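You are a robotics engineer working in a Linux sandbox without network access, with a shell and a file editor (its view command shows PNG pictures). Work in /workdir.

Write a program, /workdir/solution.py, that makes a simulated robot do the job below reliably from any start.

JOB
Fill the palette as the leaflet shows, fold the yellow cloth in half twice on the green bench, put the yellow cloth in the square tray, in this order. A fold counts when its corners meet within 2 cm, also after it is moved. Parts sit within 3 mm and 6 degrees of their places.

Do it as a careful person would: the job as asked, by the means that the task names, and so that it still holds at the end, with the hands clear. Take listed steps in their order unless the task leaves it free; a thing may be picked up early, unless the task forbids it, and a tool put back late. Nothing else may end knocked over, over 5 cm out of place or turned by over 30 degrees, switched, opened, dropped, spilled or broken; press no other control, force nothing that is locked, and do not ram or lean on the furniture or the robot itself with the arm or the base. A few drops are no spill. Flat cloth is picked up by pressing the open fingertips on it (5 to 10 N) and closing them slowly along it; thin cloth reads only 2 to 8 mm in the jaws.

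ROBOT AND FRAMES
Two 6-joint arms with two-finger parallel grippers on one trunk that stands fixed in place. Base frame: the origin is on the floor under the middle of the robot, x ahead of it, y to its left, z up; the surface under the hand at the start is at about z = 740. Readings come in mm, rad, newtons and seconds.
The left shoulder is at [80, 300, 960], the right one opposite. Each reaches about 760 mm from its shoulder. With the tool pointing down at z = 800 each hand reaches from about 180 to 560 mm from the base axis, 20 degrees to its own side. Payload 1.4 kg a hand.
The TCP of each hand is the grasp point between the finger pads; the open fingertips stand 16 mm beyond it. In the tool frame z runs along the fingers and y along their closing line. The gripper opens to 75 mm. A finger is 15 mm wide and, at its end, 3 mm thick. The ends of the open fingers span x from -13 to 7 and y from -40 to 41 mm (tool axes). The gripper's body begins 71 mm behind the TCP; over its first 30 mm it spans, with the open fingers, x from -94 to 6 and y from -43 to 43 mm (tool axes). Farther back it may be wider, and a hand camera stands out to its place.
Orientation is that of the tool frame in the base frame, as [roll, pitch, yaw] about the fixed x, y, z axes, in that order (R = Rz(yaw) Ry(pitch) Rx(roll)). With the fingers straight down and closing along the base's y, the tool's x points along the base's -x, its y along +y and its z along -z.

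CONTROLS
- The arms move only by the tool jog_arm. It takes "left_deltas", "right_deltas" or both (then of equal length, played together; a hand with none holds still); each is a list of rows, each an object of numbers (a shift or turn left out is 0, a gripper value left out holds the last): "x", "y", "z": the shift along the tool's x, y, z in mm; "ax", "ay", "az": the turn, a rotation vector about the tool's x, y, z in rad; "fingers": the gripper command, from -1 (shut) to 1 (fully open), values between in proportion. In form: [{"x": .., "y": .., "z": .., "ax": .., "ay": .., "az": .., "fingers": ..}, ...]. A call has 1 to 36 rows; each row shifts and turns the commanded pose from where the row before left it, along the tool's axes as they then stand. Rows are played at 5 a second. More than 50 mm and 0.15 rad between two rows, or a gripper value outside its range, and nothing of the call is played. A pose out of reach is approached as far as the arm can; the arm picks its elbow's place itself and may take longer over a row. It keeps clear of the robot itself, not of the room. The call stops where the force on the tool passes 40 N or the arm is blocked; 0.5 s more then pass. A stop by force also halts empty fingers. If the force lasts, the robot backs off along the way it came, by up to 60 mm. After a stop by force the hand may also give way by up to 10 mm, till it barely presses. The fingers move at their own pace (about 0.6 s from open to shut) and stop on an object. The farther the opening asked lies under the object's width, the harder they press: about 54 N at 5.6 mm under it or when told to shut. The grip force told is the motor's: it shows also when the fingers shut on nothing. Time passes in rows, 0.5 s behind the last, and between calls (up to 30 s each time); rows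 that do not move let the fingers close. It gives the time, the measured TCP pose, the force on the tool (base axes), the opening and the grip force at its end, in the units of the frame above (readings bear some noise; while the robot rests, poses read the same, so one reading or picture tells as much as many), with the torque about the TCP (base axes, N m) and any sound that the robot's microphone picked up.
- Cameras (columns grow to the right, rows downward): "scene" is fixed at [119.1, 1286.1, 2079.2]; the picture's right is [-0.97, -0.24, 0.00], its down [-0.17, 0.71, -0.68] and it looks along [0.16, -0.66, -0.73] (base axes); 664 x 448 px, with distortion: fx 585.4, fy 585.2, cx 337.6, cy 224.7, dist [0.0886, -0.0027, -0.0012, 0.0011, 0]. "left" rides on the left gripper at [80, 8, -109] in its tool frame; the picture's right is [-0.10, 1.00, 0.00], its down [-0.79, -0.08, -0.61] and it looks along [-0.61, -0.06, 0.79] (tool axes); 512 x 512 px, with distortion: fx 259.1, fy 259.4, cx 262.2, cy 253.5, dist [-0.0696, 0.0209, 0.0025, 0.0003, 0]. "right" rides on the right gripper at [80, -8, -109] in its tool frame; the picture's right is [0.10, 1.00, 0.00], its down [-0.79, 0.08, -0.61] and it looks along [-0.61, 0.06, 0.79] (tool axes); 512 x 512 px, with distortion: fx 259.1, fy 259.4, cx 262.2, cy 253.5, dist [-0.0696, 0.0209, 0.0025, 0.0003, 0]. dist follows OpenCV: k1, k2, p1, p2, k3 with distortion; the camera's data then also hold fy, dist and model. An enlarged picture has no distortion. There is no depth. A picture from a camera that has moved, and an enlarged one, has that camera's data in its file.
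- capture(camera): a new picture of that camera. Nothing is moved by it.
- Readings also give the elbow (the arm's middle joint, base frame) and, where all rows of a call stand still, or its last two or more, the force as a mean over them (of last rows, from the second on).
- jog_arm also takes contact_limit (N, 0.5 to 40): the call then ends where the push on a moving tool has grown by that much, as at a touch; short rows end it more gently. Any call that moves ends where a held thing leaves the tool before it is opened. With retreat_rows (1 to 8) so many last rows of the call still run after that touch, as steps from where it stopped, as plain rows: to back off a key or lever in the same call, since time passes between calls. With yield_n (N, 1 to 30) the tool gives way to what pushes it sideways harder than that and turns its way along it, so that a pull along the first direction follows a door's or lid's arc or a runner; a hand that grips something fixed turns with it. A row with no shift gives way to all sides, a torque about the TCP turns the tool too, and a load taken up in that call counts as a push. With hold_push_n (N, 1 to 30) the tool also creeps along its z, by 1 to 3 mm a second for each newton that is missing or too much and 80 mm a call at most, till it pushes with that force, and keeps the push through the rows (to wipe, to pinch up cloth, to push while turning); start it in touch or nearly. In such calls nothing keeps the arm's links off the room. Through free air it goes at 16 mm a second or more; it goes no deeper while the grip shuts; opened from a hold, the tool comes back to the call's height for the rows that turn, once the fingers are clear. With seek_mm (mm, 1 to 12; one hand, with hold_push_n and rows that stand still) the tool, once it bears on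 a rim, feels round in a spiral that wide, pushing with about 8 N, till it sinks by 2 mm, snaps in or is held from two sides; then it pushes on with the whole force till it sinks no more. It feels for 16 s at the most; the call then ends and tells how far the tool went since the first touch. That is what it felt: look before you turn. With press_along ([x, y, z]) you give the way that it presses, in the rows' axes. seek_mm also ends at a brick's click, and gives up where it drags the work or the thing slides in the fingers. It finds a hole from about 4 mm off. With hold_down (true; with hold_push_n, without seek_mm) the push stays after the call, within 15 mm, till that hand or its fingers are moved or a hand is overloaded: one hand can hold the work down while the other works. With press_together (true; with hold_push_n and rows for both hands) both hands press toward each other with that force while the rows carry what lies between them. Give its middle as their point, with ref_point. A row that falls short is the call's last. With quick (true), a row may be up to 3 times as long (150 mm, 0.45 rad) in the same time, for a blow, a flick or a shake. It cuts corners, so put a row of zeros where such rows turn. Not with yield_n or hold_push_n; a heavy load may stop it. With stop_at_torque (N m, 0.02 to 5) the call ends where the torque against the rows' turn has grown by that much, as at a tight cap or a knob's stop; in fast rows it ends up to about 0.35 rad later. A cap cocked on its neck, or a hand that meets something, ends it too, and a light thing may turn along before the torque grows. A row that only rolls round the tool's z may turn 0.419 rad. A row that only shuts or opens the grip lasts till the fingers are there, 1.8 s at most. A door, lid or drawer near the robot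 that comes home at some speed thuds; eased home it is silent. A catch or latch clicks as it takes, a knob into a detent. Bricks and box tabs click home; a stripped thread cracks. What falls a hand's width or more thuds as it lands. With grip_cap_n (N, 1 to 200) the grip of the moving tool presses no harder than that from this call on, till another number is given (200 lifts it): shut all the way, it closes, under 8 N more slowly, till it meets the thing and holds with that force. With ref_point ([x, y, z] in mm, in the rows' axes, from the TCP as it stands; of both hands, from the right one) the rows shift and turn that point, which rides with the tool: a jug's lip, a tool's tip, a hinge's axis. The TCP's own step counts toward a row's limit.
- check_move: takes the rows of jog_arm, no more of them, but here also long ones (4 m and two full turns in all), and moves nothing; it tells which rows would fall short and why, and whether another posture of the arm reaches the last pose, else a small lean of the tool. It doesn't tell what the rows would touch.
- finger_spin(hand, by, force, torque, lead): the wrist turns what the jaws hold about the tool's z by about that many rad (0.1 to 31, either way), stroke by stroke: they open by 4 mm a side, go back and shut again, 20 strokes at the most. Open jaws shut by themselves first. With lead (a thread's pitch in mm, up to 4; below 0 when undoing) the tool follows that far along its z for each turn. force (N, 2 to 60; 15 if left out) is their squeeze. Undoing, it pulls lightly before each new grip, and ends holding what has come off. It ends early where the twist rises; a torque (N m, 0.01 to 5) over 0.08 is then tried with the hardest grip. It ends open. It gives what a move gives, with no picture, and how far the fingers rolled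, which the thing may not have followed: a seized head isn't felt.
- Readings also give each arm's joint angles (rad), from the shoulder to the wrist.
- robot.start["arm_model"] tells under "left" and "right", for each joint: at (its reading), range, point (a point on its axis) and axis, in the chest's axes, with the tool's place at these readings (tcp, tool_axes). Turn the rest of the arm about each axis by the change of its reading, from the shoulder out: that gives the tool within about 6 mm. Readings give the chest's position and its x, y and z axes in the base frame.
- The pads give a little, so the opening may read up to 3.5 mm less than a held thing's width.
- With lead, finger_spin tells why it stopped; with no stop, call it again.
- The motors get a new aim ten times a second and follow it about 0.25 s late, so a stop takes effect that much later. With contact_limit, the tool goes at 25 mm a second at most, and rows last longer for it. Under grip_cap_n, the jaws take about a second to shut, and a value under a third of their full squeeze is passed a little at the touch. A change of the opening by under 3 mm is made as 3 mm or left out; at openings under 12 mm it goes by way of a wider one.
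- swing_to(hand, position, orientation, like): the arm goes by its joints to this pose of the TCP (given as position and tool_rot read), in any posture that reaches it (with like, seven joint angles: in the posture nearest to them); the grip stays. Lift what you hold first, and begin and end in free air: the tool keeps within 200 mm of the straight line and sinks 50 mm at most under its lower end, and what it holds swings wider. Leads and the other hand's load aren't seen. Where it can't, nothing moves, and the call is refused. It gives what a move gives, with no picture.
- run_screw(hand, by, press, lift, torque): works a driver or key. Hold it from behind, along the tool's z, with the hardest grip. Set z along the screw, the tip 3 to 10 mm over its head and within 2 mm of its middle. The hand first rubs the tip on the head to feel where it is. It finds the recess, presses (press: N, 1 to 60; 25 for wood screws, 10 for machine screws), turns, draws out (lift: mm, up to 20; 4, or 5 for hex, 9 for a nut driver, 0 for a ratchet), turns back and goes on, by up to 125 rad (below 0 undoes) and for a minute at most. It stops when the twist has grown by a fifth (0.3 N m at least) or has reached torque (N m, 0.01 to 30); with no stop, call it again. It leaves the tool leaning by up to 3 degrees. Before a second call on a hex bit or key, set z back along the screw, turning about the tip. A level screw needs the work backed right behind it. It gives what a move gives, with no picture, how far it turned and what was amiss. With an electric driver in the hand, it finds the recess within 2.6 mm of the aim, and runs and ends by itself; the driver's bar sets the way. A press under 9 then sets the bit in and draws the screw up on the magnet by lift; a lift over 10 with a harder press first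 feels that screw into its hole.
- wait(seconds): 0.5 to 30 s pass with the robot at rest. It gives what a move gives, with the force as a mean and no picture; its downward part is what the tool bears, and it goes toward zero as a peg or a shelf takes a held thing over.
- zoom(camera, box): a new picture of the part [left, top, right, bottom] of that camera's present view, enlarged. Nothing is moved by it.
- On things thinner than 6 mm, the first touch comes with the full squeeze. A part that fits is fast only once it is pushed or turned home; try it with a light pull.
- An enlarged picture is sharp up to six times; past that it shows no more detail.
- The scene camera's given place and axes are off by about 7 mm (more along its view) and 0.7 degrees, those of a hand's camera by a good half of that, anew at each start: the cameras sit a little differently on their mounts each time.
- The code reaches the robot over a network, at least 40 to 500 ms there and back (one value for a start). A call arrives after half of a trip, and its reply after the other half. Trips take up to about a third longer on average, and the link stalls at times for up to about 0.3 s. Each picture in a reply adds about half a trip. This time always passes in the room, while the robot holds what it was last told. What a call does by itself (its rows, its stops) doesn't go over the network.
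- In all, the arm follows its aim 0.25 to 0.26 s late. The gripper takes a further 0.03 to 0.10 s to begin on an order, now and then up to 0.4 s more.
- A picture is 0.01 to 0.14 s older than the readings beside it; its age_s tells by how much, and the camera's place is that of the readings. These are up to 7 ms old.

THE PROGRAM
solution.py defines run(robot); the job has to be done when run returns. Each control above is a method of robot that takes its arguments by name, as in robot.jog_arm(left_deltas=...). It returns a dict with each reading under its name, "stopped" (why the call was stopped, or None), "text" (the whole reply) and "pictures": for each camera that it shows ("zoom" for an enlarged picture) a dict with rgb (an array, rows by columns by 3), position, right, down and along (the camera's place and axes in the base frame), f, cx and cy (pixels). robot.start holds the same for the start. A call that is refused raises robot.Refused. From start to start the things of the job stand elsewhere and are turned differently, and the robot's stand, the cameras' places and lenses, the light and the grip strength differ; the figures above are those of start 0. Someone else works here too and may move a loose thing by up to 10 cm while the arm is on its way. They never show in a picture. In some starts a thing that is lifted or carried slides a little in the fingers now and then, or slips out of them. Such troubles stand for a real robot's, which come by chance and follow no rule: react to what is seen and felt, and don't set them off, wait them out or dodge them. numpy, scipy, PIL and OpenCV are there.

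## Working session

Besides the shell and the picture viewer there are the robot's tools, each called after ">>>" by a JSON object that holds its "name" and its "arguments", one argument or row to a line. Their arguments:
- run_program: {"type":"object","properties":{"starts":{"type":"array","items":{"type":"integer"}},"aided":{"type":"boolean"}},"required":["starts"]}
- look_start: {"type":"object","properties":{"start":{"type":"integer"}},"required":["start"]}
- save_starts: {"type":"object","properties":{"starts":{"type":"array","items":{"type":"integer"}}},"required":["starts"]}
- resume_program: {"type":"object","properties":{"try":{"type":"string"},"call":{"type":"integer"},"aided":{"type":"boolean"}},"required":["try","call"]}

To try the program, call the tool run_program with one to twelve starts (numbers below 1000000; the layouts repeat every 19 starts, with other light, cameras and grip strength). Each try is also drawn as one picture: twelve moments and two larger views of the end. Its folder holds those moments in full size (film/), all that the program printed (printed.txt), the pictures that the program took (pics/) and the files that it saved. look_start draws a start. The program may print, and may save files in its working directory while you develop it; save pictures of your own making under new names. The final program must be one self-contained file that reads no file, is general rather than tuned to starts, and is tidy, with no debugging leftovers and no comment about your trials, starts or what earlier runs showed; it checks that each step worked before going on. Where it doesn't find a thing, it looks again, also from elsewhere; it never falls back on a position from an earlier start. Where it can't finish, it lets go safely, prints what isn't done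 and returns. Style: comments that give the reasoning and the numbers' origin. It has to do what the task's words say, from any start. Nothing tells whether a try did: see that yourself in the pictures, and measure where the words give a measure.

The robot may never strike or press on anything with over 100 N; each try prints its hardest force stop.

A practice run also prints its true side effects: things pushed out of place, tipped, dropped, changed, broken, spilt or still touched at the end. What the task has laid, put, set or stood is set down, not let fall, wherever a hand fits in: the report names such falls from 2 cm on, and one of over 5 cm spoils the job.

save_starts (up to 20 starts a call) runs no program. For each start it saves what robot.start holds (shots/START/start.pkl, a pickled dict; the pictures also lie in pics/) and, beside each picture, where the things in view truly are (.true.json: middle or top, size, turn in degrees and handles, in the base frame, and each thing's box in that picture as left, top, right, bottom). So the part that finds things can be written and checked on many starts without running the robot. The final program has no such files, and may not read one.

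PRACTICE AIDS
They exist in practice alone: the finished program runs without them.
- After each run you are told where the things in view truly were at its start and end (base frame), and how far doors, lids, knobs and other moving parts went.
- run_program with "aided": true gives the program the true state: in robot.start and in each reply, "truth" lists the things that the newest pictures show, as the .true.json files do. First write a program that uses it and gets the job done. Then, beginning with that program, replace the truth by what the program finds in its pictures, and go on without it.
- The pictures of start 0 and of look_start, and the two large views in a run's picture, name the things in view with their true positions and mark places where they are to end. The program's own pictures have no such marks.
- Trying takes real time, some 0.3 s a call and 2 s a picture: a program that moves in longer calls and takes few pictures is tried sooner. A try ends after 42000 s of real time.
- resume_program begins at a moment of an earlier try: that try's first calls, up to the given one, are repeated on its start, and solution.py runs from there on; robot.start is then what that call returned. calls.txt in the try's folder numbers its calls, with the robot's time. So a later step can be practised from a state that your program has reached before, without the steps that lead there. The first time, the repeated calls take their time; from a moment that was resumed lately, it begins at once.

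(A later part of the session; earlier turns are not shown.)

```bash
cd /workdir && wc -l src/*.py && cat src/70_fold.py
```

```text
   357 src/10_base.py
   163 src/20_view.py
   246 src/30_calib.py
   261 src/35_bench.py
   225 src/40_pans.py
   319 src/45_fill.py
    49 src/50_tray.py
   188 src/60_clothsee.py
   514 src/70_fold.py
  2322 total


# ------------------------------------------------------------------ spreading and folding the cloth

PRESS = 7.0   # N, within the 5 to 10 that flat cloth needs
BEYOND = 6.0  # the outer finger stands on the bench this far beyond the cloth, and ploughs its rim into the jaws
ASIDE = 25.0  # an edge is held this far from its corner
FLAP = {"left": 33.0, "right": 27.0}  # so much cloth lies ahead of the jaws once it has unrolled from them
LAYER = 1.0   # the cloth's thickness under a finger
ONE_LAYER = 2.85  # a loop of one layer reads 1.6 to 2.8 mm in the jaws
PARTINGS = np.array([level(angle) for angle in np.pi / 2 + 0.15 * np.arange(-8, 9)])
# More lean toward the other hand, and lean away from the robot.
EASINGS = sorted(((lean, out) for lean in np.arange(-5, 8) / 10 for out in np.arange(10) / 10), key=lambda easing: abs(easing[0]) + easing[1])


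def extents(arm, T):
    """How far a hand, its wrist and its shoulder reach toward the other arm's side, for each of the PARTINGS."""
    wrist = apply(arm.read_of(T), -WRIST_TO_TCP)
    along = arm.side * np.vstack([apply(T, hand_points(42)), wrist, arm.base]) @ PARTINGS.T
    along[-2:] -= 75  # with a gap of 35 mm, the wrists stay 10 mm farther apart than the robot demands
    return -along.min(0)


class Hold:
    """Where the fingertips are to stand at an end of the cloth, and along which heading the jaws close there."""

    def __init__(self, end, turn):
        """At a flat corner they plough the edge that leaves its diagonal at `turn`; anything else they take from both sides."""
        self.end = end
        self.lean = self.floor = None  # the hand's lean, and the fingertips' height as read on the bench
        if end.flat:
            self.opening, self.aside, self.across, self.along = 36.0, ASIDE, heading(end.inward) - turn, level(heading(end.inward) + turn)
        else:
            self.opening, self.aside, self.across, self.along = 44.0, 13.0, heading(end.inward) + np.pi / 2, end.inward
        self.tips = end.point + self.along * self.aside + level(self.across) * (self.opening / 2 - BEYOND) * end.flat

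    def moved_by(self, view):
        """How far from its place a picture from close by shows the end; None if it isn't there."""
        end = self.end
        last = outermost(view, end.point + UP * end.height, -end.inward, 32)
        if last is not None and not end.flat:
            places = yellow_near(view, last, 36) - last
            aside = places[places @ end.inward < 17] @ level(self.across)
            last = last + level(self.across) * (aside.min() + aside.max()) / 2
            self.opening = np.clip(np.ptp(aside) + 14, 34, 56)
        return None if last is None else at_height(last - end.point, 0)


class TopHold(Hold):
    """A hold on the top layer alone, well behind a near corner of the doubled cloth."""

    def __init__(self, corner, along, onward):
        self.end, self.along, self.across = End(corner, onward, 0), along, heading(onward)
        self.opening, self.tips = 36.0, corner + along * 30 + onward * 50

    def moved_by(self, view):
        return np.zeros(3)


class Folder:
    """Spreads the cloth between palette and tray, folds it twice and lays it in the tray."""

    def __init__(self, rig, palette):
        self.rig, self.palette = rig, palette
        self.bench = self.tray = self.tray_home = self.cloth = None
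        self.place = None  # the middle of the spread cloth
        self.hem = None    # the x of the folded cloth's near edge
        self.line = None   # the y midway between the hands that hold it
        self.holds = {}
        self.used = []     # places where the jaws have just let go of the cloth

    # ---- making room

    def make_room(self):
        """Chooses where the cloth is to lie, and slides the tray to the right of that place."""
        for _ in range(3):
            bench = self.bench = survey(self.rig, self.palette)
            self.tray = find_tray(bench.views)
            self.tray_home = self.tray if self.tray_home is None else self.tray_home
            points = bench.grid.points(BENCH)
            self.hem = max(bench.near + 35, 285)  # nearer than that, a hand's camera meets the robot
            x, y = points[..., 0], points[..., 1]
            off_tray = np.abs(apply(inverse(self.tray), points)[..., :2]).max(2) > TRAY_HALF + 25
            board = ndimage.binary_opening(bench.wood & off_tray & (bench.to_cloth > 12), iterations=4)
            left_end = y[(bench.palette | board) & (x > 240) & (x < self.hem + SIDE) & (y > 0)].min(initial=400)
            # The tray's middle stays 50 mm from the bench's end, which pictures show up to 15 mm too far out.
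            last, apart = bench.right_end + 65, TRAY_HALF + 75 + SIDE / 2
            middle = min(left_end - SIDE / 2 - 10, np.clip(last + apart, 30, 50))
            # Where the leaflet stands close, the open cloth has to lie nearer than the folded one.
            far = bench.far[abs(y[:, 0] - middle) < SIDE / 2].min()
            self.place = np.array([np.clip(far - SIDE - 10, max(bench.near + 35, 245), self.hem) + SIDE / 2, middle, BENCH])
            goal = pose([self.hem + 86, max(last, min(middle - apart, self.tray[1, 3])), TRAY_FLOOR])
            note('room', self.place, 'tray', self.tray[:3, 3], round(heading(self.tray[:3, 0]), 2), 'goal', goal[:3, 3], 'true', TRUTH['square tray']['centre'], 'end', round(bench.right_end))  #dev
            if norm(goal[:3, 3] - self.tray[:3, 3]) < 20 and abs(heading(self.tray[:3, 0])) < 0.12:
                return
            slide_tray(self.rig, bench, self.tray, goal)
        raise Disturbed("the tray doesn't make way")

    # ---- taking hold

    def ways_to(self, arm, hold):
        """The poses, each with its cost, in which the fingers come down on a hold beside the palette and the tray."""
        ways = []
        for turn in (0, 0.2, -0.2) if hold.end.flat else (0, 0.3, -0.3, 0.6, -0.6, 0.9, -0.9):
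            for cost, T in stances(self.bench, arm, hold.tips, hold.across + turn):
                fingers = apply(T, finger_points(hold.opening))
                on_palette = within(*apply(inverse(self.palette), fingers).T[:2], np.add(PALETTE_HALF, 3))
                on_wall = abs(np.abs(apply(inverse(self.tray), fingers)[:, :2]).max(1) - TRAY_HALF + 3) < 8
                if not (on_palette | on_wall).any():
                    ways.append((cost + 0.9 * abs(turn), T))
        return ways

    def grips_for(self, holds):
        """The cheapest stances ({arm: pose}) for holds ({arm: Hold}) that leave a gap between the hands, or None."""
        arms, costs, poses = self.rig.arms, [], []
        tips = [holds[arm].tips if arm in holds else tips_of(arm.pose) for arm in arms]
        for arm in arms:
            # Each hand has to face the other one, or the edge between them twists.
            line = unit(tips[1] - tips[0]) * arm.side
            ways = [(cost, T) for cost, T in self.ways_to(arm, holds[arm]) if level(yaw_of(T)) @ line > -0.2] if arm in holds else [(0, arm.pose)]
            costs.append([cost for cost, _ in ways])
            poses.append([T for _, T in ways])
        if not all(poses):
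            return None
        reach = [np.array([extents(arm, T) for T in each]) for arm, each in zip(arms, poses)]
        cost = np.add.outer(*costs)
        cost[(reach[0][:, None] + reach[1][None]).min(2) > -35] = np.inf
        best = np.unravel_index(cost.argmin(), cost.shape)
        return {arm: each[index] for arm, each, index in zip(arms, poses, best) if arm in holds} if cost[best] < np.inf else None

    def pairs(self):
        """Pairs of ends, the likeliest neighbouring corners first: (holds, 1 if the cloth lies on the robot's side of them, else -1)."""
        cloth, pairs = self.cloth, []
        ends = cloth.ends()
        for left, right in ((a, b) for a in ends for b in ends if a.point[1] > b.point[1] + 60):
            line = right.point - left.point
            beyond = np.mean((cloth.points - left.point) @ np.cross(UP, line) > 0)
            # Neighbours are at most a side apart, and have most of the cloth on one side of their line.
            cost = 3.5 * max(0, min(beyond, 1 - beyond) - 0.2) + 4 * (norm(line) > SIDE + 25) - norm(line) / 180
            cost += 1.2 * max(0, abs(heading(line) + np.pi / 2) - 0.4)
            # A pleat or twist that was held only falls out when the cloth hangs from its other ends.
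            cost += sum(0.9 * any(norm(end.point - point) < 70 for point in self.used) - end.merit for end in (left, right))
            way = 1 if beyond < 0.5 else -1
            # Laid down away from the robot, the cloth turns its untouched corners to the hands.
            pairs.append((cost - 0.25 * way, {self.rig.left: Hold(left, way * np.pi / 4), self.rig.right: Hold(right, -way * np.pi / 4)}, way))
        return [pair[1:] for pair in sorted(pairs, key=lambda pair: pair[0])]

    def catch(self, arm, T, hold):
        """Pinches an end of the cloth, after a close look at it, till the jaws hold it."""
        rig = self.rig
        for _ in range(3):
            rig.move(arm, above(arm, BENCH + 40, T), opening=hold.opening)
            moved = hold.moved_by(rig.look(arm, hold.end.point, 140))
            note('  sight', arm.name, hold.end.flat, hold.end.point, moved, 'true', min(own() - hold.end.point, key=norm), 'log', len(LOG) - 1)  #dev
            if moved is None:
                self.used.append(hold.end.point)
                raise Disturbed("the cloth isn't where it was")
            T, hold.end.point = eased(arm, shifted(T, moved)), hold.end.point + moved
            pinch(rig, arm, T, hold.opening, PRESS)
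            slid, w0 = tips_of(arm.pose) - tips_of(T), arm.width  #dev
            hold.floor, hold.aside = tips_of(arm.pose)[2], (tips_of(arm.pose) - hold.end.point) @ hold.along
            rig.play({arm: [above(arm, BENCH + 22, arm.pose)]}, step=10)
            note('  pinch', arm.name, 'slid', slid, 'w', w0, arm.width, 'lean', round(np.arccos(-T[2, 2]), 2), 'yaw', round(yaw_of(T) / DEG), 'held', min(apply(inverse(arm.pose), own()), key=norm))  #dev
            if arm.width > 1.2:
                hold.lean = np.arcsin(T[:3, 2] @ level(yaw_of(T)))
                self.holds[arm] = hold
                return
            rig.fingers([arm], 30, 2)
            rig.move(arm, above(arm, BENCH + 40, arm.pose), step=15)
            T, hold.opening = shifted(T, (level(hold.across) if hold.end.flat else hold.end.inward) * 3), hold.opening + 6
        raise Disturbed("the jaws don't catch the cloth")

    def take(self, holds):
        """Brings the hands in from their own sides and takes the holds, the doubtful one first; tells whether they get at them."""
        grips = self.grips_for(holds)
        if grips is None:
            return False
        note('TAKE', [(a.name, bool(h.end.flat), round(float(h.end.merit), 1), int(norm(own() - h.end.point).argmin()), round(norm(own() - h.end.point).min())) for a, h in holds.items()])  #dev
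        wide = {arm: arm.within_reach(shifted(T, [0, arm.side * 50, 110])) for arm, T in grips.items()}
        self.rig.move_both({arm: [above(arm), wide[arm], above(arm, BENCH + 70, T)] for arm, T in grips.items()}, opening=40)
        for arm in sorted(grips, key=lambda arm: holds[arm].end.flat):
            self.catch(arm, grips[arm], holds[arm])
        return True

    def let_go(self, arms, opening=30):
        self.rig.fingers(arms, opening, 2)
        self.rig.move_both({arm: [above(arm, tips_of(arm.pose)[2] + 45, arm.pose)] for arm in arms}, step=20)

    def put_down(self):
        """After a mishap: lowers what the hands still hold onto the middle of the bench, and lets go of it."""
        rig = self.rig
        holding = [arm for arm in rig.arms if arm.opening == 0 and arm.width > 0.3 and tips_of(arm.pose)[2] > BENCH + 60]
        if holding:
            half = np.clip(self.span() / 2, 90, 120) if len(holding) == 2 else 0
            if len(holding) == 1:
                idle = rig.other(holding[0])
                rig.move(idle, above(idle), parked(idle), opening=40)
            rig.play({arm: [leaning(arm, self.place + [x, arm.side * half, up], -arm.side * (np.pi / 2 if half else 0), 0.03)
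                            for x, up in ((-100, 240), (60, 25))] for arm in holding}, step=30)
        self.let_go(rig.arms)

    def span(self):
        return norm(tips_of(self.rig.left.pose) - tips_of(self.rig.right.pose))

    def offset(self):
        """How far the middle of the held edge lies to the left of the point midway between the hands."""
        return sum(arm.side * hold.aside for arm, hold in self.holds.items()) / 2

    def holding(self, arm, tips, along=0.0):
        """A hand's pose with the cloth between it and the other one; the held edge is square to the heading `along`."""
        for more, out in EASINGS:
            T = on_tips(tips, rot_y(-out) @ hand_down(along - arm.side * np.pi / 2, max(self.holds[arm].lean, 0.1) + more))
            if self.bench.allows(arm, T, BENCH + 38, 0.05, 0) and extents(arm, T)[len(PARTINGS) // 2] + arm.side * self.line < -17:
                return T
        raise Disturbed("the cloth's place is out of reach")

    def carry(self, half, *stations, step=25, **options):
        """Both hands go through stations (x, height over the bench), `half` to each side of the line."""
        self.rig.move_both({arm: [self.holding(arm, np.array([x, self.line + arm.side * half, BENCH + up])) for x, up in stations]
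                            for arm in self.rig.arms}, step=step, loaded=True, **options)
        if min(arm.width for arm in self.rig.arms) < 0.3:
            raise Disturbed("the cloth slipped out of a hand")

    def hang(self, x):
        """Lifts the cloth clear of the bench and draws its held edge out; gives half the distance between the hands."""
        rig, holds = self.rig, self.holds.values()
        self.line = self.place[1] - self.offset()
        # Between two flat corners the edge's length is known, and it needn't be pulled taut.
        most = SIDE / 2 + (3 - np.mean([hold.aside for hold in holds])) * all(hold.end.flat for hold in holds)
        half = np.clip(self.span() / 2 - 8, 80, most)
        middle = np.mean([tips_of(arm.pose) for arm in rig.arms], axis=0)
        rig.move_both({arm: [above(arm, BENCH + 70, arm.pose)] for arm in rig.arms}, step=25)
        self.carry(half, (np.clip(middle[0], 330, 430), 190), (x, SIDE + 5), step=35)
        # The joints give about 1.5 mm a newton, so hands that stay 5 mm behind pull with some 3 N.
        while half - self.span() / 2 < 5.5 and half < most:
            half = min(half + 13, most)
            self.carry(half, (x, SIDE + 5))
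        report('  hang'); note('  half', round(self.span() / 2), round(most), [round(h.aside) for h in holds])  #dev
< truncated lines 250-290 >
...cloth.area < 0.58 * SIDE ** 2:
            return False
        line = corners[rig.right].point - corners[rig.left].point if len(corners) == 2 else unit(frame[0] - frame[3]) * 250

        def hold(arm, inward):
            return Hold(End(corners[arm].point, inward, 1, True, corners[arm].height), -arm.side * np.pi / 4)

        if abs(norm(line) - SIDE) < 20:
            return self.take({arm: hold(arm, level(heading(line) + np.pi / 2 - arm.side * np.pi / 4)) for arm in rig.arms})
        # One side is rolled under or pleated. The end of that fold looks like a corner, but stands higher and grips thicker.
        for arm in sorted(corners, key=lambda arm: corners[arm].height + 2 * corners[arm].doubt):
            rig.move(rig.other(arm), above(rig.other(arm)), parked(rig.other(arm)))
            if self.take({arm: hold(arm, corners[arm].inward)}):
                if arm.width < ONE_LAYER:
                    self.peel(arm, norm(line))
                    return True
                self.let_go([arm])
        return False

    def spread(self):
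        """Hangs the cloth up by two ends. If they are clean corners it is folded, else laid out; tells whether it was folded."""
        way = -1
        if not self.take_near_edge():
            way = next((way for holds, way in self.pairs()[:8] if self.take(holds)), None)
            if way is None:
                raise Disturbed("the hands can't get at the cloth")
        clean = way < 0 and all(hold.end.flat and arm.width < ONE_LAYER for arm, hold in self.holds.items())
        half = self.hang(self.hem if clean else self.place[0] - 100 * way)
        if clean and half > 120 and self.fold_once(half):
            return True
        self.lay_out(half, way)
        return False

    # ---- the first fold

    def sight_hem(self, guesses, reach):
        """Where the hem's corners would lie if they were flat, from their two edges; None if one isn't there."""
        corners, inward = {}, unit(np.subtract(*guesses.values()))
        onward = np.cross(inward, UP)
        for arm, guess in guesses.items():
            view, outward = self.rig.look(arm, guess + onward * 30, 240), inward * arm.side
            tip = outermost(view, guess, unit(outward - onward), reach)
            if tip is None:
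                return None
            edges = [outermost(view, tip + along * 40, out, 35, 6) for along, out in ((-outward, -onward), (onward, outward))]
            note('   sight', arm.name, 'tip', tip, 'edges', edges, 'true', min(own(), key=lambda p: norm(p - tip) + p[2]), 'log', len(LOG) - 1)  #dev
            hem, side = (tip if edge is None else edge for edge in edges)
            corners[arm] = at_height(hem + outward * ((side - hem) @ outward), BENCH)
        return corners

    def over_hem(self, corners, half, *stations, step=20):
        """Both hands take their corners through stations (how far these are short of the hem's corners, height over the bench)."""
        left, right = self.rig.arms
        along = heading(corners[left] - corners[right]) - np.pi / 2
        middle = (corners[left] + corners[right]) / 2
        paths = {arm: [self.holding(arm, at_height(middle, hold.floor) + rot_z(along) @ [short + FLAP[arm.name], arm.side * half - self.offset(), up], along)
                       for short, up in stations] for arm, hold in self.holds.items()}
        self.rig.move_both(paths, step=step)
        return {arm: path[-1] for arm, path in paths.items()}

    def lay_hem(self, half):
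        """Lays the lower half of the hanging cloth away from the robot, and comes back over it; gives the hem's corners or None."""
        arms, hem = self.rig.arms, self.hem
        self.swing(half, hem, 1, (160, 155))
        self.carry(half, (hem + 215, 100), (hem + 185, 112), (hem + 148, 110), step=24)
        report('  back')  #dev
        corners = self.sight_hem({arm: np.array([hem + 5, self.place[1] + arm.side * SIDE / 2, BENCH]) for arm in arms}, 60)
        if corners is None:
            return None
        line = corners[arms[0]] - corners[arms[1]]
        if abs(norm(line) - SIDE) > 18 or abs(line[0]) > 55:
            note('  bad hem', line)  #dev
            return None
        # Cloth doesn't slide on cloth, so the fold has to roll to its place while the upper half is still in the air.
        self.over_hem(corners, half, (60, 98), (40, 74))
        report('  near')  #dev
        return self.sight_hem(corners, 36) or corners

    def let_unroll(self, poses, way):
        """Lets go of borders with the fingers pointing ahead, so that their loops open before their rims touch down."""
        rig = self.rig
        poses = {arm: pitched(T, -way, 0.6) for arm, T in poses.items()}
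        rig.move_both({arm: [T] for arm, T in poses.items()}, step=12)
        rig.settle(poses, 2, 2)
        report('  over'); note('   tips', [tips_of(arm.pose) for arm in rig.arms], 'floor', [round(self.holds[a].floor) for a in rig.arms])  #dev
        # The hind finger stands while the jaws open.
        poses = {arm: shifted(T, T[:3, 1] * np.sign(T[:3, 1] @ way) * 18) for arm, T in poses.items()}
        rig.move_both({arm: [T] for arm, T in poses.items()}, step=18, opening=40)
        rig.move_both({arm: [shifted(T, -T[:3, 2] * 30), above(arm, BENCH + 65, shifted(T, -T[:3, 2] * 30))] for arm, T in poses.items()}, step=15)

    def fold_once(self, half):
        """Lays the lower half of the hanging cloth on the bench and the upper half onto it; tells whether it could."""
        rig = self.rig
        TAG[0] = 'fold1'  #dev
        for _ in range(2):
            corners = self.lay_hem(half)
            if corners:
                break
            self.carry(half, (self.hem + 140, 200), (self.hem + 20, SIDE + 20), step=35)
            rig.wait(1.0)
        else:
            return False
        self.let_unroll(self.over_hem(corners, half, (20, 44), (9, 25), (0, 8), step=14), np.cross(UP, unit(corners[rig.left] - corners[rig.right])))
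        report('DROPPED')  #dev
        self.corners = corners
        return True

    def unfold(self):
        """Takes the doubled cloth up by its top layer, and lays it out with the other edge toward the robot."""
        frame = self.cloth.frame()
        way = unit(frame[3] - frame[0])
        if not self.take({arm: TopHold(corner, -way * arm.side, np.cross(way, UP)) for arm, corner in zip(self.rig.arms, (frame[3], frame[0]))}):
            raise Disturbed("the hands can't get at the cloth")
        self.lay_out(self.hang(self.place[0] - 100), 1)

    # ---- the second fold, and the tray

    def sideways(self, arm, tips, way, pitch=0.0, lean=0.0):
        """A hand's pose with the jaws closing along `way`, and pitched toward it; more, or leant outward, where the reach needs it."""
        for more, out in EASINGS:
            T = pitched(on_tips(tips, hand_down(heading(way) - np.pi / 2, lean + out)), way, pitch + arm.side * more)
            if more >= 0 and self.bench.allows(arm, T, BENCH + 30, 0.05, 24):
                return T
        raise Disturbed("a point is out of reach")

    def ploughing(self, arm, rim, way, opening):
        """The level stance from which a hand ploughs a rim, leant and turned outward as far as the whole stroke needs."""
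        for lean, turn in sorted(((lean, turn) for lean in np.arange(18) / 20 for turn in np.arange(6) * -0.15), key=lambda each: each[0] - 0.5 * each[1]):
            closing = level(heading(way) + turn)
            T = on_tips(rim + closing * (opening / 2 - BEYOND + 4 * turn), hand_down(heading(closing) - np.pi / 2, lean))
            stroke = [pitched(shifted(T, closing * go + UP * up), -closing, tilt) for go, up, tilt in ((-3, -10, 0.1), (-3, 18, 0.1), (opening / 3, 0, 0.2))]
            if all(self.bench.allows(arm, each, BENCH + 10, 0.04, opening) for each in stroke):
                return T
        raise Disturbed("the cloth's rim is out of reach")

    def plough(self, arm, corner, along, way, opening, layers, least):
        """Takes all layers at the cloth's right edge, `along` it from a corner, till the jaws read `least`; `way` points into the cloth.

        Gives the corner's place, as it lay before, from the fingertips.
        """
        rig = self.rig
        for _ in range(3):
            rig.move(arm, above(arm, BENCH + 45, self.ploughing(arm, corner + along, way, opening)), opening=opening)
            view = rig.look(arm, corner + along, 200)
            if norm(along) > 0:
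                corner = outermost(view, corner, -unit(way + unit(along)), 45)
            rim = None if corner is None else outermost(view, corner + along, -way, 40, 8)
            if rim is None:
                raise Disturbed("the cloth isn't where it was")
            corner = at_height(corner, BENCH)
            rim = corner + along + way * ((rim - corner - along) @ way)
            note('  rim', arm.name, 'corner', corner, 'rim', rim, 'log', len(LOG) - 1); before = own()  #dev
            T = self.ploughing(arm, rim, way, opening)
            DEV_SHOVE(rig, arm, T, opening, LAYER * layers)
            note('  PLOUGH', arm.name, opening, 'w', arm.width, 'slid', tips_of(arm.pose) - tips_of(T), 'lean', round(np.arccos(-T[2, 2]), 2), round(yaw_of(T), 2), (own() - before)[IDX].astype(int).tolist(), 'held', DEV_HELD(arm))  #dev
            if arm.width > least:
                return at_height(corner - tips_of(arm.pose), 0)
            self.let_go([arm])
            opening += 4
        raise Disturbed("the jaws don't catch the cloth")

    def fold_again(self):
        """Turns the right half of the doubled cloth over onto the left half, like a page.

        Only an upright hand ploughs up both layers, so the right one takes the corners. The left one,
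        which has to lean to get there, takes the first fold's end, where the layers are one.
        """
        rig, frame = self.rig, self.cloth.frame()
        left, right = rig.arms
        way = unit(frame[2] + frame[3] - frame[0] - frame[1])
        far = np.cross(way, UP)
        rig.move_both({right: [above(right), self.sideways(right, frame[0] - way * 150 + far * 20 + UP * 110, way, -0.5)],
                       left: [above(left), self.sideways(left, frame[1] + way * 110 + UP * 110, way)]}, opening=40)
        rig.move(left, self.sideways(left, frame[1] - far * 22 + UP * 90, way))
        self.plough(left, frame[1], -far * 18, way, DEV_BITE_L, 2, 1.2)
        starts = {left: at_height(tips_of(left.pose), BENCH)}
        # Pitched to the left, this hand makes room for the other one.
        rig.move(left, *[self.sideways(left, starts[left] + UP * 13, way, pitch, 0.1) for pitch in (0.4, 0.95)], step=15)
        report('  pitched')  #dev
        corner = self.plough(right, frame[0], far * DEV_ALONG, way, DEV_BITE, 2, DEV_LEAST)
        starts[right] = at_height(tips_of(right.pose), BENCH)
        apart = {arm: (start - starts[right]) @ far for arm, start in starts.items()}
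        flaps = {right: DEV_FLAP2, left: DEV_BITE_L}
        # How each hand is pitched and leant, at the start and at the end.
        turns = {right: np.array([(-0.3, 0.0), (0.0, 0.15)]), left: np.array([(0.95, 0.1), (0.95, 0.0)])}
        lower = frame[3]

        def over(short, up):
            """The hands' poses `short` of where the cloth in their jaws would end on the lower corners."""
            share = 1 - short / (SIDE - 64)
            ends = {arm: at_height(lower, BENCH) - way * flaps[arm] + far * (apart[arm] - corner @ far) for arm in starts}
            return {arm: self.sideways(arm, start + share * (ends[arm] - start) + UP * up, way,
                                       *turns[arm][0] + share * (turns[arm][1] - turns[arm][0])) for arm, start in starts.items()}

        def go(*stations, step=22):
            rig.move_both({arm: [over(*station)[arm] for station in stations] for arm in rig.arms}, step=step)
            if min(left.width, right.width) < 1:
                raise Disturbed("the cloth slipped out of a hand")

        go((238, 28), (215, 62), step=15)
        report('  up'); note('   held', DEV_HELD(right)); rig.look(right, starts[right] + corner, 200)  #dev
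        # The fold rolls only one way, so the page stays some 12 mm slack till the lower corners have been seen.
        go((170, 95), (120, 105), (75, 100), (48, 80), (36, 60))
        seen = outermost(rig.look(right, lower, 200), lower + UP * 3, unit(way - far), 50)
        report('  close'); note('   lower', lower, 'seen', seen, 'log', len(LOG) - 1, 'corner', corner, 'held', DEV_HELD(right))  #dev
        lower = lower if seen is None else seen
        go((10, 38), (0, DEV_H2), step=12)
        rig.settle(over(0, DEV_H2), 2.5, 1)
        report('  over'); note('   tips', [tips_of(arm.pose) for arm in rig.arms], 'pitch %.2f' % (right.pose[:3, 2] @ way)); rig.look(right, lower, 180)  #dev
        # The left hand draws back along its fingers, which unrolls the loop that it held.
        rig.fingers([left], 24, 2)
        rig.move(left, shifted(left.pose, UP * 10 - left.pose[:3, 2] * 45), shifted(left.pose, UP * 70 + way * 85), step=14)
        report('  left off')  #dev
        T = shifted(right.pose, way * 18)
        rig.move(right, T, step=9, opening=40)
        report('  open'); rig.look(right, lower, 180)  #dev
        rig.move(right, *[arm_T for arm_T in (right.within_reach(shifted(T, way * DEV_STROKE + UP * 3)), above(right, BENCH + 70, shifted(T, way * DEV_STROKE)))], step=12)
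        report('  free')  #dev
        rig.move_both({arm: [above(arm, BENCH + 100, shifted(arm.pose, way * arm.side * 30))] for arm in starts})
        return lower

    def put_in_tray(self):
        """Takes the folded cloth by its last fold, where no corner is, and draws it over the tray's wall."""
        rig, arm, frame = self.rig, self.rig.right, self.cloth.frame()
        way, across = unit(frame[2] + frame[3] - frame[0] - frame[1]), self.tray[:3, 1]
        rig.move_both({rig.left: [above(rig.left), parked(rig.left)], arm: [above(arm), self.sideways(arm, (frame[0] + frame[1]) / 2 + UP * 110, way)]})
        self.plough(arm, (frame[0] + frame[1]) / 2, np.zeros(3), way, 46, 4, 5.6)
        start = at_height(tips_of(arm.pose), BENCH)
        rig.move(arm, self.sideways(arm, start - way * 10 + UP * 35, way), step=15)
        report('  lifted'); scene_at(rig, start, 380)  #dev
        stations = [(TRAY_HALF + 40, 50), (TRAY_HALF - 20, 55), (-35, 45), (-58, 15)]
        rig.move(arm, *[self.sideways(arm, self.tray[:3, 3] + across * along + UP * up, across) for along, up in stations[:2]], step=22)
        report('  wall')  #dev
        rig.move(arm, *[self.sideways(arm, self.tray[:3, 3] + across * along + UP * up, across) for along, up in stations[2:]], step=16)
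        report('  laid'); note('   tips', tips_of(arm.pose), 'tray', self.tray[:3, 3], TRUTH['square tray']['centre'], 'w', arm.width)  #dev
        self.let_go([arm], 26)
```

```bash
cd /workdir && cat exp/common.py && cat exp/e27.py && cat exp/res2.py && cat exp/t5.py && cat dry.sh && cat mk.sh
```

```text
def dev_clear(F):
    "carries pans that lie in the cloth's place onto the palette"
    rig=F.rig; a=rig.left; k=0
    for n,t in list(TRUTH.items()):
        if 'paint' not in n or t['centre'][1]>F.place[1]+SIDE/2+32 or F.bench.grid.sample(F.bench.to_cloth,np.array([t['centre']]))[0]<1 or t['centre'][1]>F.palette[1,3]-112 and t['centre'][1]>F.place[1]+SIDE/2+20: continue
        p=np.array(t['centre'],float); T=stance(F.bench,a,at_height(p,max(744,t['foot_top_z'][1]-12)),t['yaw']*DEG)
        if T is None: continue
        rig.move(a,above(a,BENCH+70),above(a,BENCH+70,T),shifted(T,UP*25),opening=42); rig.play({a:[T]},step=15); rig.fingers([a],0)
        rig.play({a:[above(a,BENCH+70),leaning(a,apply(F.palette,[-60+45*(k%3),25-50*(k//3),0])*[1,1,0]+UP*(BENCH+70),0),leaning(a,apply(F.palette,[-60+45*(k%3),25-50*(k//3),0])*[1,1,0]+UP*(BENCH+24),0)]}); rig.fingers([a],45); k+=1
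    rig.move(a,above(a)); note('cleared',k)
def stack(): 
    C=own(); return at_height(C.mean(0),BENCH)
def views(F,arm,p):
    rig=F.rig
    for yaw,lean in ((0.3,0.0),(-1.3,0.35)):
        T=camera_on(arm,hand_down(yaw,lean),p,190,(0,-0.35)); T=above(arm,BENCH+60,T)
        if F.bench.allows(arm,T,BENCH+40,0.04): rig.move(arm,T,opening=JAW); rig.look(arm,p,150)
IDX=[]
_report=report
def report(tag):
    C=own()
    if tag=='  back':
        o=np.argsort(C[:,2]); h,t=sorted(o[:2],key=lambda i:-C[i,1]),sorted(o[2:],key=lambda i:-C[i,1]); IDX[:]=[h[0],t[0],t[1],h[1]]
    if not IDX or TAG[0].startswith('round'): return _report(tag)
    C=C[IDX]; t=TRUTH['yellow cloth']; D=sorted(norm(C[i]-C[j]) for i in range(4) for j in range(i)); I=lambda v:np.round(v).astype(int).tolist()
    if D[-1]>200: note(tag,'L1',I(C[0]),'2-1',I(C[1]-C[0]),'| L4',I(C[3]),'3-4',I(C[2]-C[3]),'d',I([norm(C[1]-C[0]),norm(C[2]-C[3])]),'top',t['top_z'],'log',len(LOG))
    else: note(tag,'L1',I(C[0]),'2',I(C[1]-C[0]),'3',I(C[2]-C[0]),'4',I(C[3]-C[0]),'max',I(D[-1]),'top',t['top_z'],'log',len(LOG))
    return D
def inspect(F,arm,p,outward):
    rig=F.rig
    for lean in (0.32,0.05):
        for turn in (0,0.3,-0.3,0.6,-0.6):
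            T=above(arm,BENCH+50,camera_on(arm,hand_down(heading(-outward)+turn,lean),p,190,(0,-0.35)))
            if F.bench.allows(arm,T,BENCH+40,0.04): rig.move(arm,T,opening=JAW); rig.look(arm,p,170); break
def trouble(e): note('TROUBLE',e,[(f.name,f.lineno) for f in traceback.extract_tb(e.__traceback__)][1:])
ROUND=[0]
def spread_and_fold(F,mid,rounds):
    for _ in range(rounds):
        TAG[0]='round%d'%ROUND[0]; ROUND[0]+=1
        try:
            see(F,mid); mid=F.place; F.holds={}
            if F.spread(): return True
        except Disturbed as e:
            trouble(e); F.put_down(); mid=F.cloth.middle
def DEV_HELD(arm): return apply(inverse(arm.pose),own()[IDX][2:]).round().astype(int).tolist()
def DEV_SCENE(rig,p): scene_at(rig,p+[75,-50,0],280)
ORDER=[7,13,17,3,10,16,4,14,0,6,9,2]; N=ORDER.index(START) if START in ORDER else int(os.environ.get('N',0))
DEV_H=[11,16][N%2]; DEV_FROM=[24,32][N//2%2]; DEV_STEP=[2,3][N%2]; DEV_FLAP2=19
def main(rig,pal):
    LIMIT[:]=[rig.robot.time+900,4,time.time()-T0+4200]; F=Folder(rig,pal); L,R=rig.arms; I=lambda D:np.round(D).astype(int).tolist(); now=lambda:('call',rig.robot.calls,round(time.time()-T0))
    TAG[0]='room'; F.make_room(); mid=F.bench.grid.points(BENCH)[F.bench.cloth].mean(0); dev_clear(F)
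    for again in range(2):
        if not spread_and_fold(F,mid,5): print('not flat'); return
        TAG[0]='check1'; rig.move_both({a:[above(a,BENCH+80)] for a in rig.arms})
        for a in rig.arms: inspect(F,a,F.corners[a],level(np.pi-a.side*np.pi/4))
        mid=at_height([F.hem+80,F.place[1]],BENCH); c=see(F,mid); D=report('FOLD1'); print('rounds',ROUND[0],'fold1',I(D[:2]),*now())
        if D[1]<20 or again and D[1]<45: break
        if again: return
        TAG[0]='round_undo'; F.holds={}; F.unfold(); mid=F.place
    TAG[0]='fold2'; low=F.fold_again(); TAG[0]='stack'; rig.move(R,above(R),parked(R)); inspect(F,L,low,level(0.75*np.pi))
    c=see(F,low+[75,-75,0]); D=report('FOLD2'); print('fold2',I(D[-1]),c.lies_as(SIDE/2,SIDE/2),*now())
    if D[-1]>70: return
    TAG[0]='tray'; F.put_in_tray(); rig.move(R,above(R)); print('tray',I(report('TRAY')[-1]),*now())
    TAG[0]='intray'; hover(rig,F.bench,R,F.tray[:3,3],330); rig.look(R,F.tray[:3,3],300); inspect(F,R,stack(),level(0.75*np.pi))
def restore(rig,pal,run):
    "a Folder as it stood in an earlier run, with its second survey"
    import re
    global survey; F=Folder(rig,pal); L=pickle.load(open(f'/workdir/runs/{run}_start{START}/log.pkl','rb')); txt=open(f'/workdir/runs/{run}_start{START}/notes.txt').read()
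    def mk(l):
        a=getattr(rig,l['cam']); r,w=a.read,a.width; a.read=l['read']; a.width=l['width']; v=View(l['pic'],a); a.read,a.width=r,w; return v
    n=txt.count('room ['); sv=survey; B=Bench([mk(l) for l in L[6*n-6:6*n]],pal); survey=lambda *a:B; TRUTH.update({k:v for k,v in L[6*n-1]['truth'].items() if k not in TRUTH}); F.make_room(); survey=sv
    F.tray_home=find_tray([mk(l) for l in L[:6]]); F.L=L; F.mk=mk
    return F
def DEV_LOOK(rig,arm): rig.look(arm,tips_of(arm.pose),130)
"kinematic dry run of plan v4 with hand-to-hand clearance: t5.py RUN:START[:y[:turn]] ..."
import sys,os,re; sys.path.insert(0,'/workdir/exp'); from fake import *
from scipy.spatial import cKDTree
import itertools
def surf(P,n=7):
    P=np.array(P,float); out=[]
    from scipy.spatial import ConvexHull
    for t in ConvexHull(P).simplices:
        a,b,c=P[t]; m=int(max(np.linalg.norm(a-b),np.linalg.norm(a-c),np.linalg.norm(c-b))/n)+2
        out+=[a+(b-a)*i/m+(c-a)*j/m for i in range(m+1) for j in range(m+1-i)]
    return np.unique(np.round(np.array(out)/4)*4,axis=0)
box=lambda x,y,z:list(itertools.product(x,y,z))
for arg in sys.argv[1:]:
    run_,n,*rest=arg.split(':'); n=int(n)
    os.makedirs(f'/tmp/f/099_start{n}',exist_ok=True); os.chdir(f'/tmp/f/099_start{n}'); os.system('rm -f *')
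    G={}; exec(compile(open('/workdir/solution.py').read(),'solution.py','exec'),G); globals().update({k:v for k,v in G.items() if k not in('G','n')})
    fk=Fake(n,G); rig,pal=setup(fk); fk.rig=rig; LIMIT[:]=[1e5,100,1e5]; Lf,R=rig.arms
    BODY=np.vstack([surf(box((-94,10),(-43,43),(-68,-101))),surf(box((-95,10),(-52,52),(-101,-170))),surf(box((10,100),(-30,30),(-92,-135))),surf(box((-95,5),(-45,45),(-170,-280)))]); FP=np.vstack([surf(f) for f in FINGER])
    worst={}
    def watch():
        P=[apply(a.true_of(fk.T[a.name]),np.vstack([BODY]+[(FP+[0,fk.w[a.name]/2,0])*[1,s,1] for s in (-1,1)])) for a in rig.arms]
        w=norm(apply(fk.T['left'],-WRIST_TO_TCP)-apply(fk.T['right'],-WRIST_TO_TCP))
        d=cKDTree(P[0]).query(P[1],distance_upper_bound=99)[0].min() if w<400 else 99
        if d<int(os.environ.get('SHOW',0)):
            dd,ii=cKDTree(P[0]).query(P[1]); j=dd.argmin(); print('     ',rig.robot.calls,round(d),[(tips_of(a.true_of(fk.T[a.name])).round(),apply(inverse(a.true_of(fk.T[a.name])),p).round()) for a,p in zip(rig.arms,(P[0][ii[j]],P[1][j]))])
        for k,v in (('gap',d),('wrist',w),('x',min(p[p[:,2]<850,0].min(initial=999) for p in P))):
            if v<worst.get(k,(1e9,))[0]: worst[k]=(round(min(v,999)),rig.robot.calls)
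    fk.watch=watch
    L=pickle.load(open(f'/workdir/runs/{run_}_start{n}/log.pkl','rb'))
    def mk(l):
        a=getattr(rig,l['cam']); r,w=a.read,a.width; a.read=l['read']; a.width=l['width']; v=View(l['pic'],a); a.read,a.width=r,w; return v
    txt=open(f'/workdir/runs/{run_}_start{n}/notes.txt').read(); ns=list(map(int,re.findall(r' log (\d+) t',txt))); TRUTH.update(L[ns[0]-1]['truth'])
    F=Folder(rig,pal); B=Bench([mk(l) for l in L[:6]],pal)
    def attempt(name,f):
        t=fk.t; worst.clear()
        try: f(); print('  ',name,'ok',round(fk.t-t),worst)
        except Exception as e:
            print('  ',name,repr(e),[(x.name,x.lineno) for x in traceback.extract_tb(e.__traceback__)][2:])
    G['survey']=lambda *a:B; st=G['slide_tray']
    def st2(r,b,t,g): fk.shut=6; st(r,b,t,g); fk.shut=2; G['find_tray']=lambda v:g
    G['slide_tray']=st2
    attempt('room',F.make_room); print(n,F.place,F.tray_home[:3,3],F.tray[:3,3],round(F.bench.near),round(B.right_end),B.far[np.searchsorted(B.grid.low[1]+np.arange(len(B.far))*3,[-450,-350,-250,-100,0,100])])
    if rest: F.place[1]=float(rest[0])
    turn=float(rest[1]) if len(rest)>1 else 0
    F.cloth=Cloth([mk(l) for l in L[ns[0]-4:ns[0]]])
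    def true(C): TRUTH['yellow cloth']=dict(TRUTH['yellow cloth'],own_corners=np.array(C).tolist())
    sq=lambda m,hx,hy,a=0:np.array([m+rot_z(a)@[x*hx,y*hy,0] for x,y in ((-1,-1),(1,-1),(1,1),(-1,1))])
    G['outermost']=lambda v,p,*a:p
    if not rest:
        attempt('clear',lambda:dev_clear(F))
        fk.poly=np.array([at_height(p,740) for p in F.cloth.grid.place(max(cv2.findContours(F.cloth.mask.astype('u1'),0,2)[0],key=len)[:,0])])
        holds,way=F.pairs()[0]
        Hold.moved_by=lambda s,v:np.zeros(3)
        attempt('take',lambda:F.take(holds)); attempt('lay',lambda:F.lay_out(F.hang(330),1)); attempt('lay-',lambda:F.lay_out(130,-1))
        fk.poly=sq(F.place-[15,0,0],152,152,.1); true(fk.poly[[3,0,1,2]]+[[0,0,0],[0,0,0],[0,0,9],[0,0,9]])
        def f1():
            F.cloth=see_cloth(rig,F.place); F.cloth.corner_near=lambda p,w:TrueCorner(p,F.place); print(F.spread()); rig.move_both({a:[above(a,BENCH+80)] for a in rig.arms}); [inspect(F,a,F.corners[a],level(np.pi-a.side*np.pi/4)) for a in rig.arms]
        for arm,Lg in ((Lf,250),(Lf,195),(R,250),(R,195)):
            def pl():
                P=sq(F.place,152,152,0); P[[0,1] if arm is Lf else [2,3],1]+=arm.side*(304-Lg); fk.poly=P; true(P); F.cloth=see_cloth(rig,F.place); F.cloth.area=1e5
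                F.cloth.corner_near=lambda p,w:TrueCorner(p,p+level(-arm.side*np.pi/4)) if (p[1]-P[:,1].mean())*arm.side>0 else None
                class T_: doubt=0; inward=level(arm.side*np.pi/4)
                ti=G['tips_in']; pe=F.peel
                def fake_tips(v): T_.point=at_height(tips_of(arm.pose),BENCH)-[20,arm.side*float(os.environ.get('S',205)),0]; return [T_]
                G['tips_in']=fake_tips; F.peel=lambda a,l:pe(a,Lg); F.holds={}
                try: assert F.take_near_edge(); F.lay_out(F.hang(F.hem),-1)
                finally: G['tips_in']=ti; del F.peel
            attempt(f'peel {arm.name} {Lg}',pl)
        fk.poly=sq(F.place-[15,0,0],152,152,.1)
        attempt('fold1',f1); os.system('grep -h -e pinch -e half -e tips notes.txt | cut -c1-150')
    fk.poly=sq(at_height([F.hem+77+float(os.environ.get('DX',0)),F.place[1]],740),78,154,turn); true(fk.poly[[3,0,0,3]]); fk.shut=4; IDX[:]=[0,1,2,3]
    os.system('rm -f notes.txt')
    if not rest: attempt('unfold',lambda:(see(F,F.place-[70,0,0]),F.unfold()))
    attempt('fold2',lambda:(see(F,F.place-[70,0,0]),F.fold_again()))
    fk.poly=sq(at_height([F.hem+77,F.place[1]+77],740),78,78,turn); fk.shut=8; true(fk.poly[[3,3,3,3]])
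    os.system('grep -h PLOUGH notes.txt | cut -c1-70')
    if not rest: attempt('pat',lambda:(rig.move(R,above(R),parked(R)),inspect(F,Lf,stack(),level(0.75*np.pi))))
    attempt('tray',lambda:(see(F,F.place+[-70,70,0]),F.put_in_tray()))
    attempt('intray',lambda:(rig.move(R,above(R)),inspect(F,R,F.tray[:3,3]+[-70,70,0],level(0.75*np.pi))))
    attempt('home',lambda:st(rig,B,F.tray,F.tray_home))
#!/bin/sh
# dry run of a resumed experiment, then the real build
cd /workdir; ./mk.sh exp/common.py exp/res2.py $1 >/dev/null; python3 exp/t6.py ${2:-6} | sed 's/np.float64//g' | cut -c1-150
#!/bin/sh
# dev build: sources + dev helpers + experiment
cd /workdir; cat src/[1-8]*.py exp/dev.py exp/cl.py "$@" > solution.py; python3 exp/names.py solution.py
```

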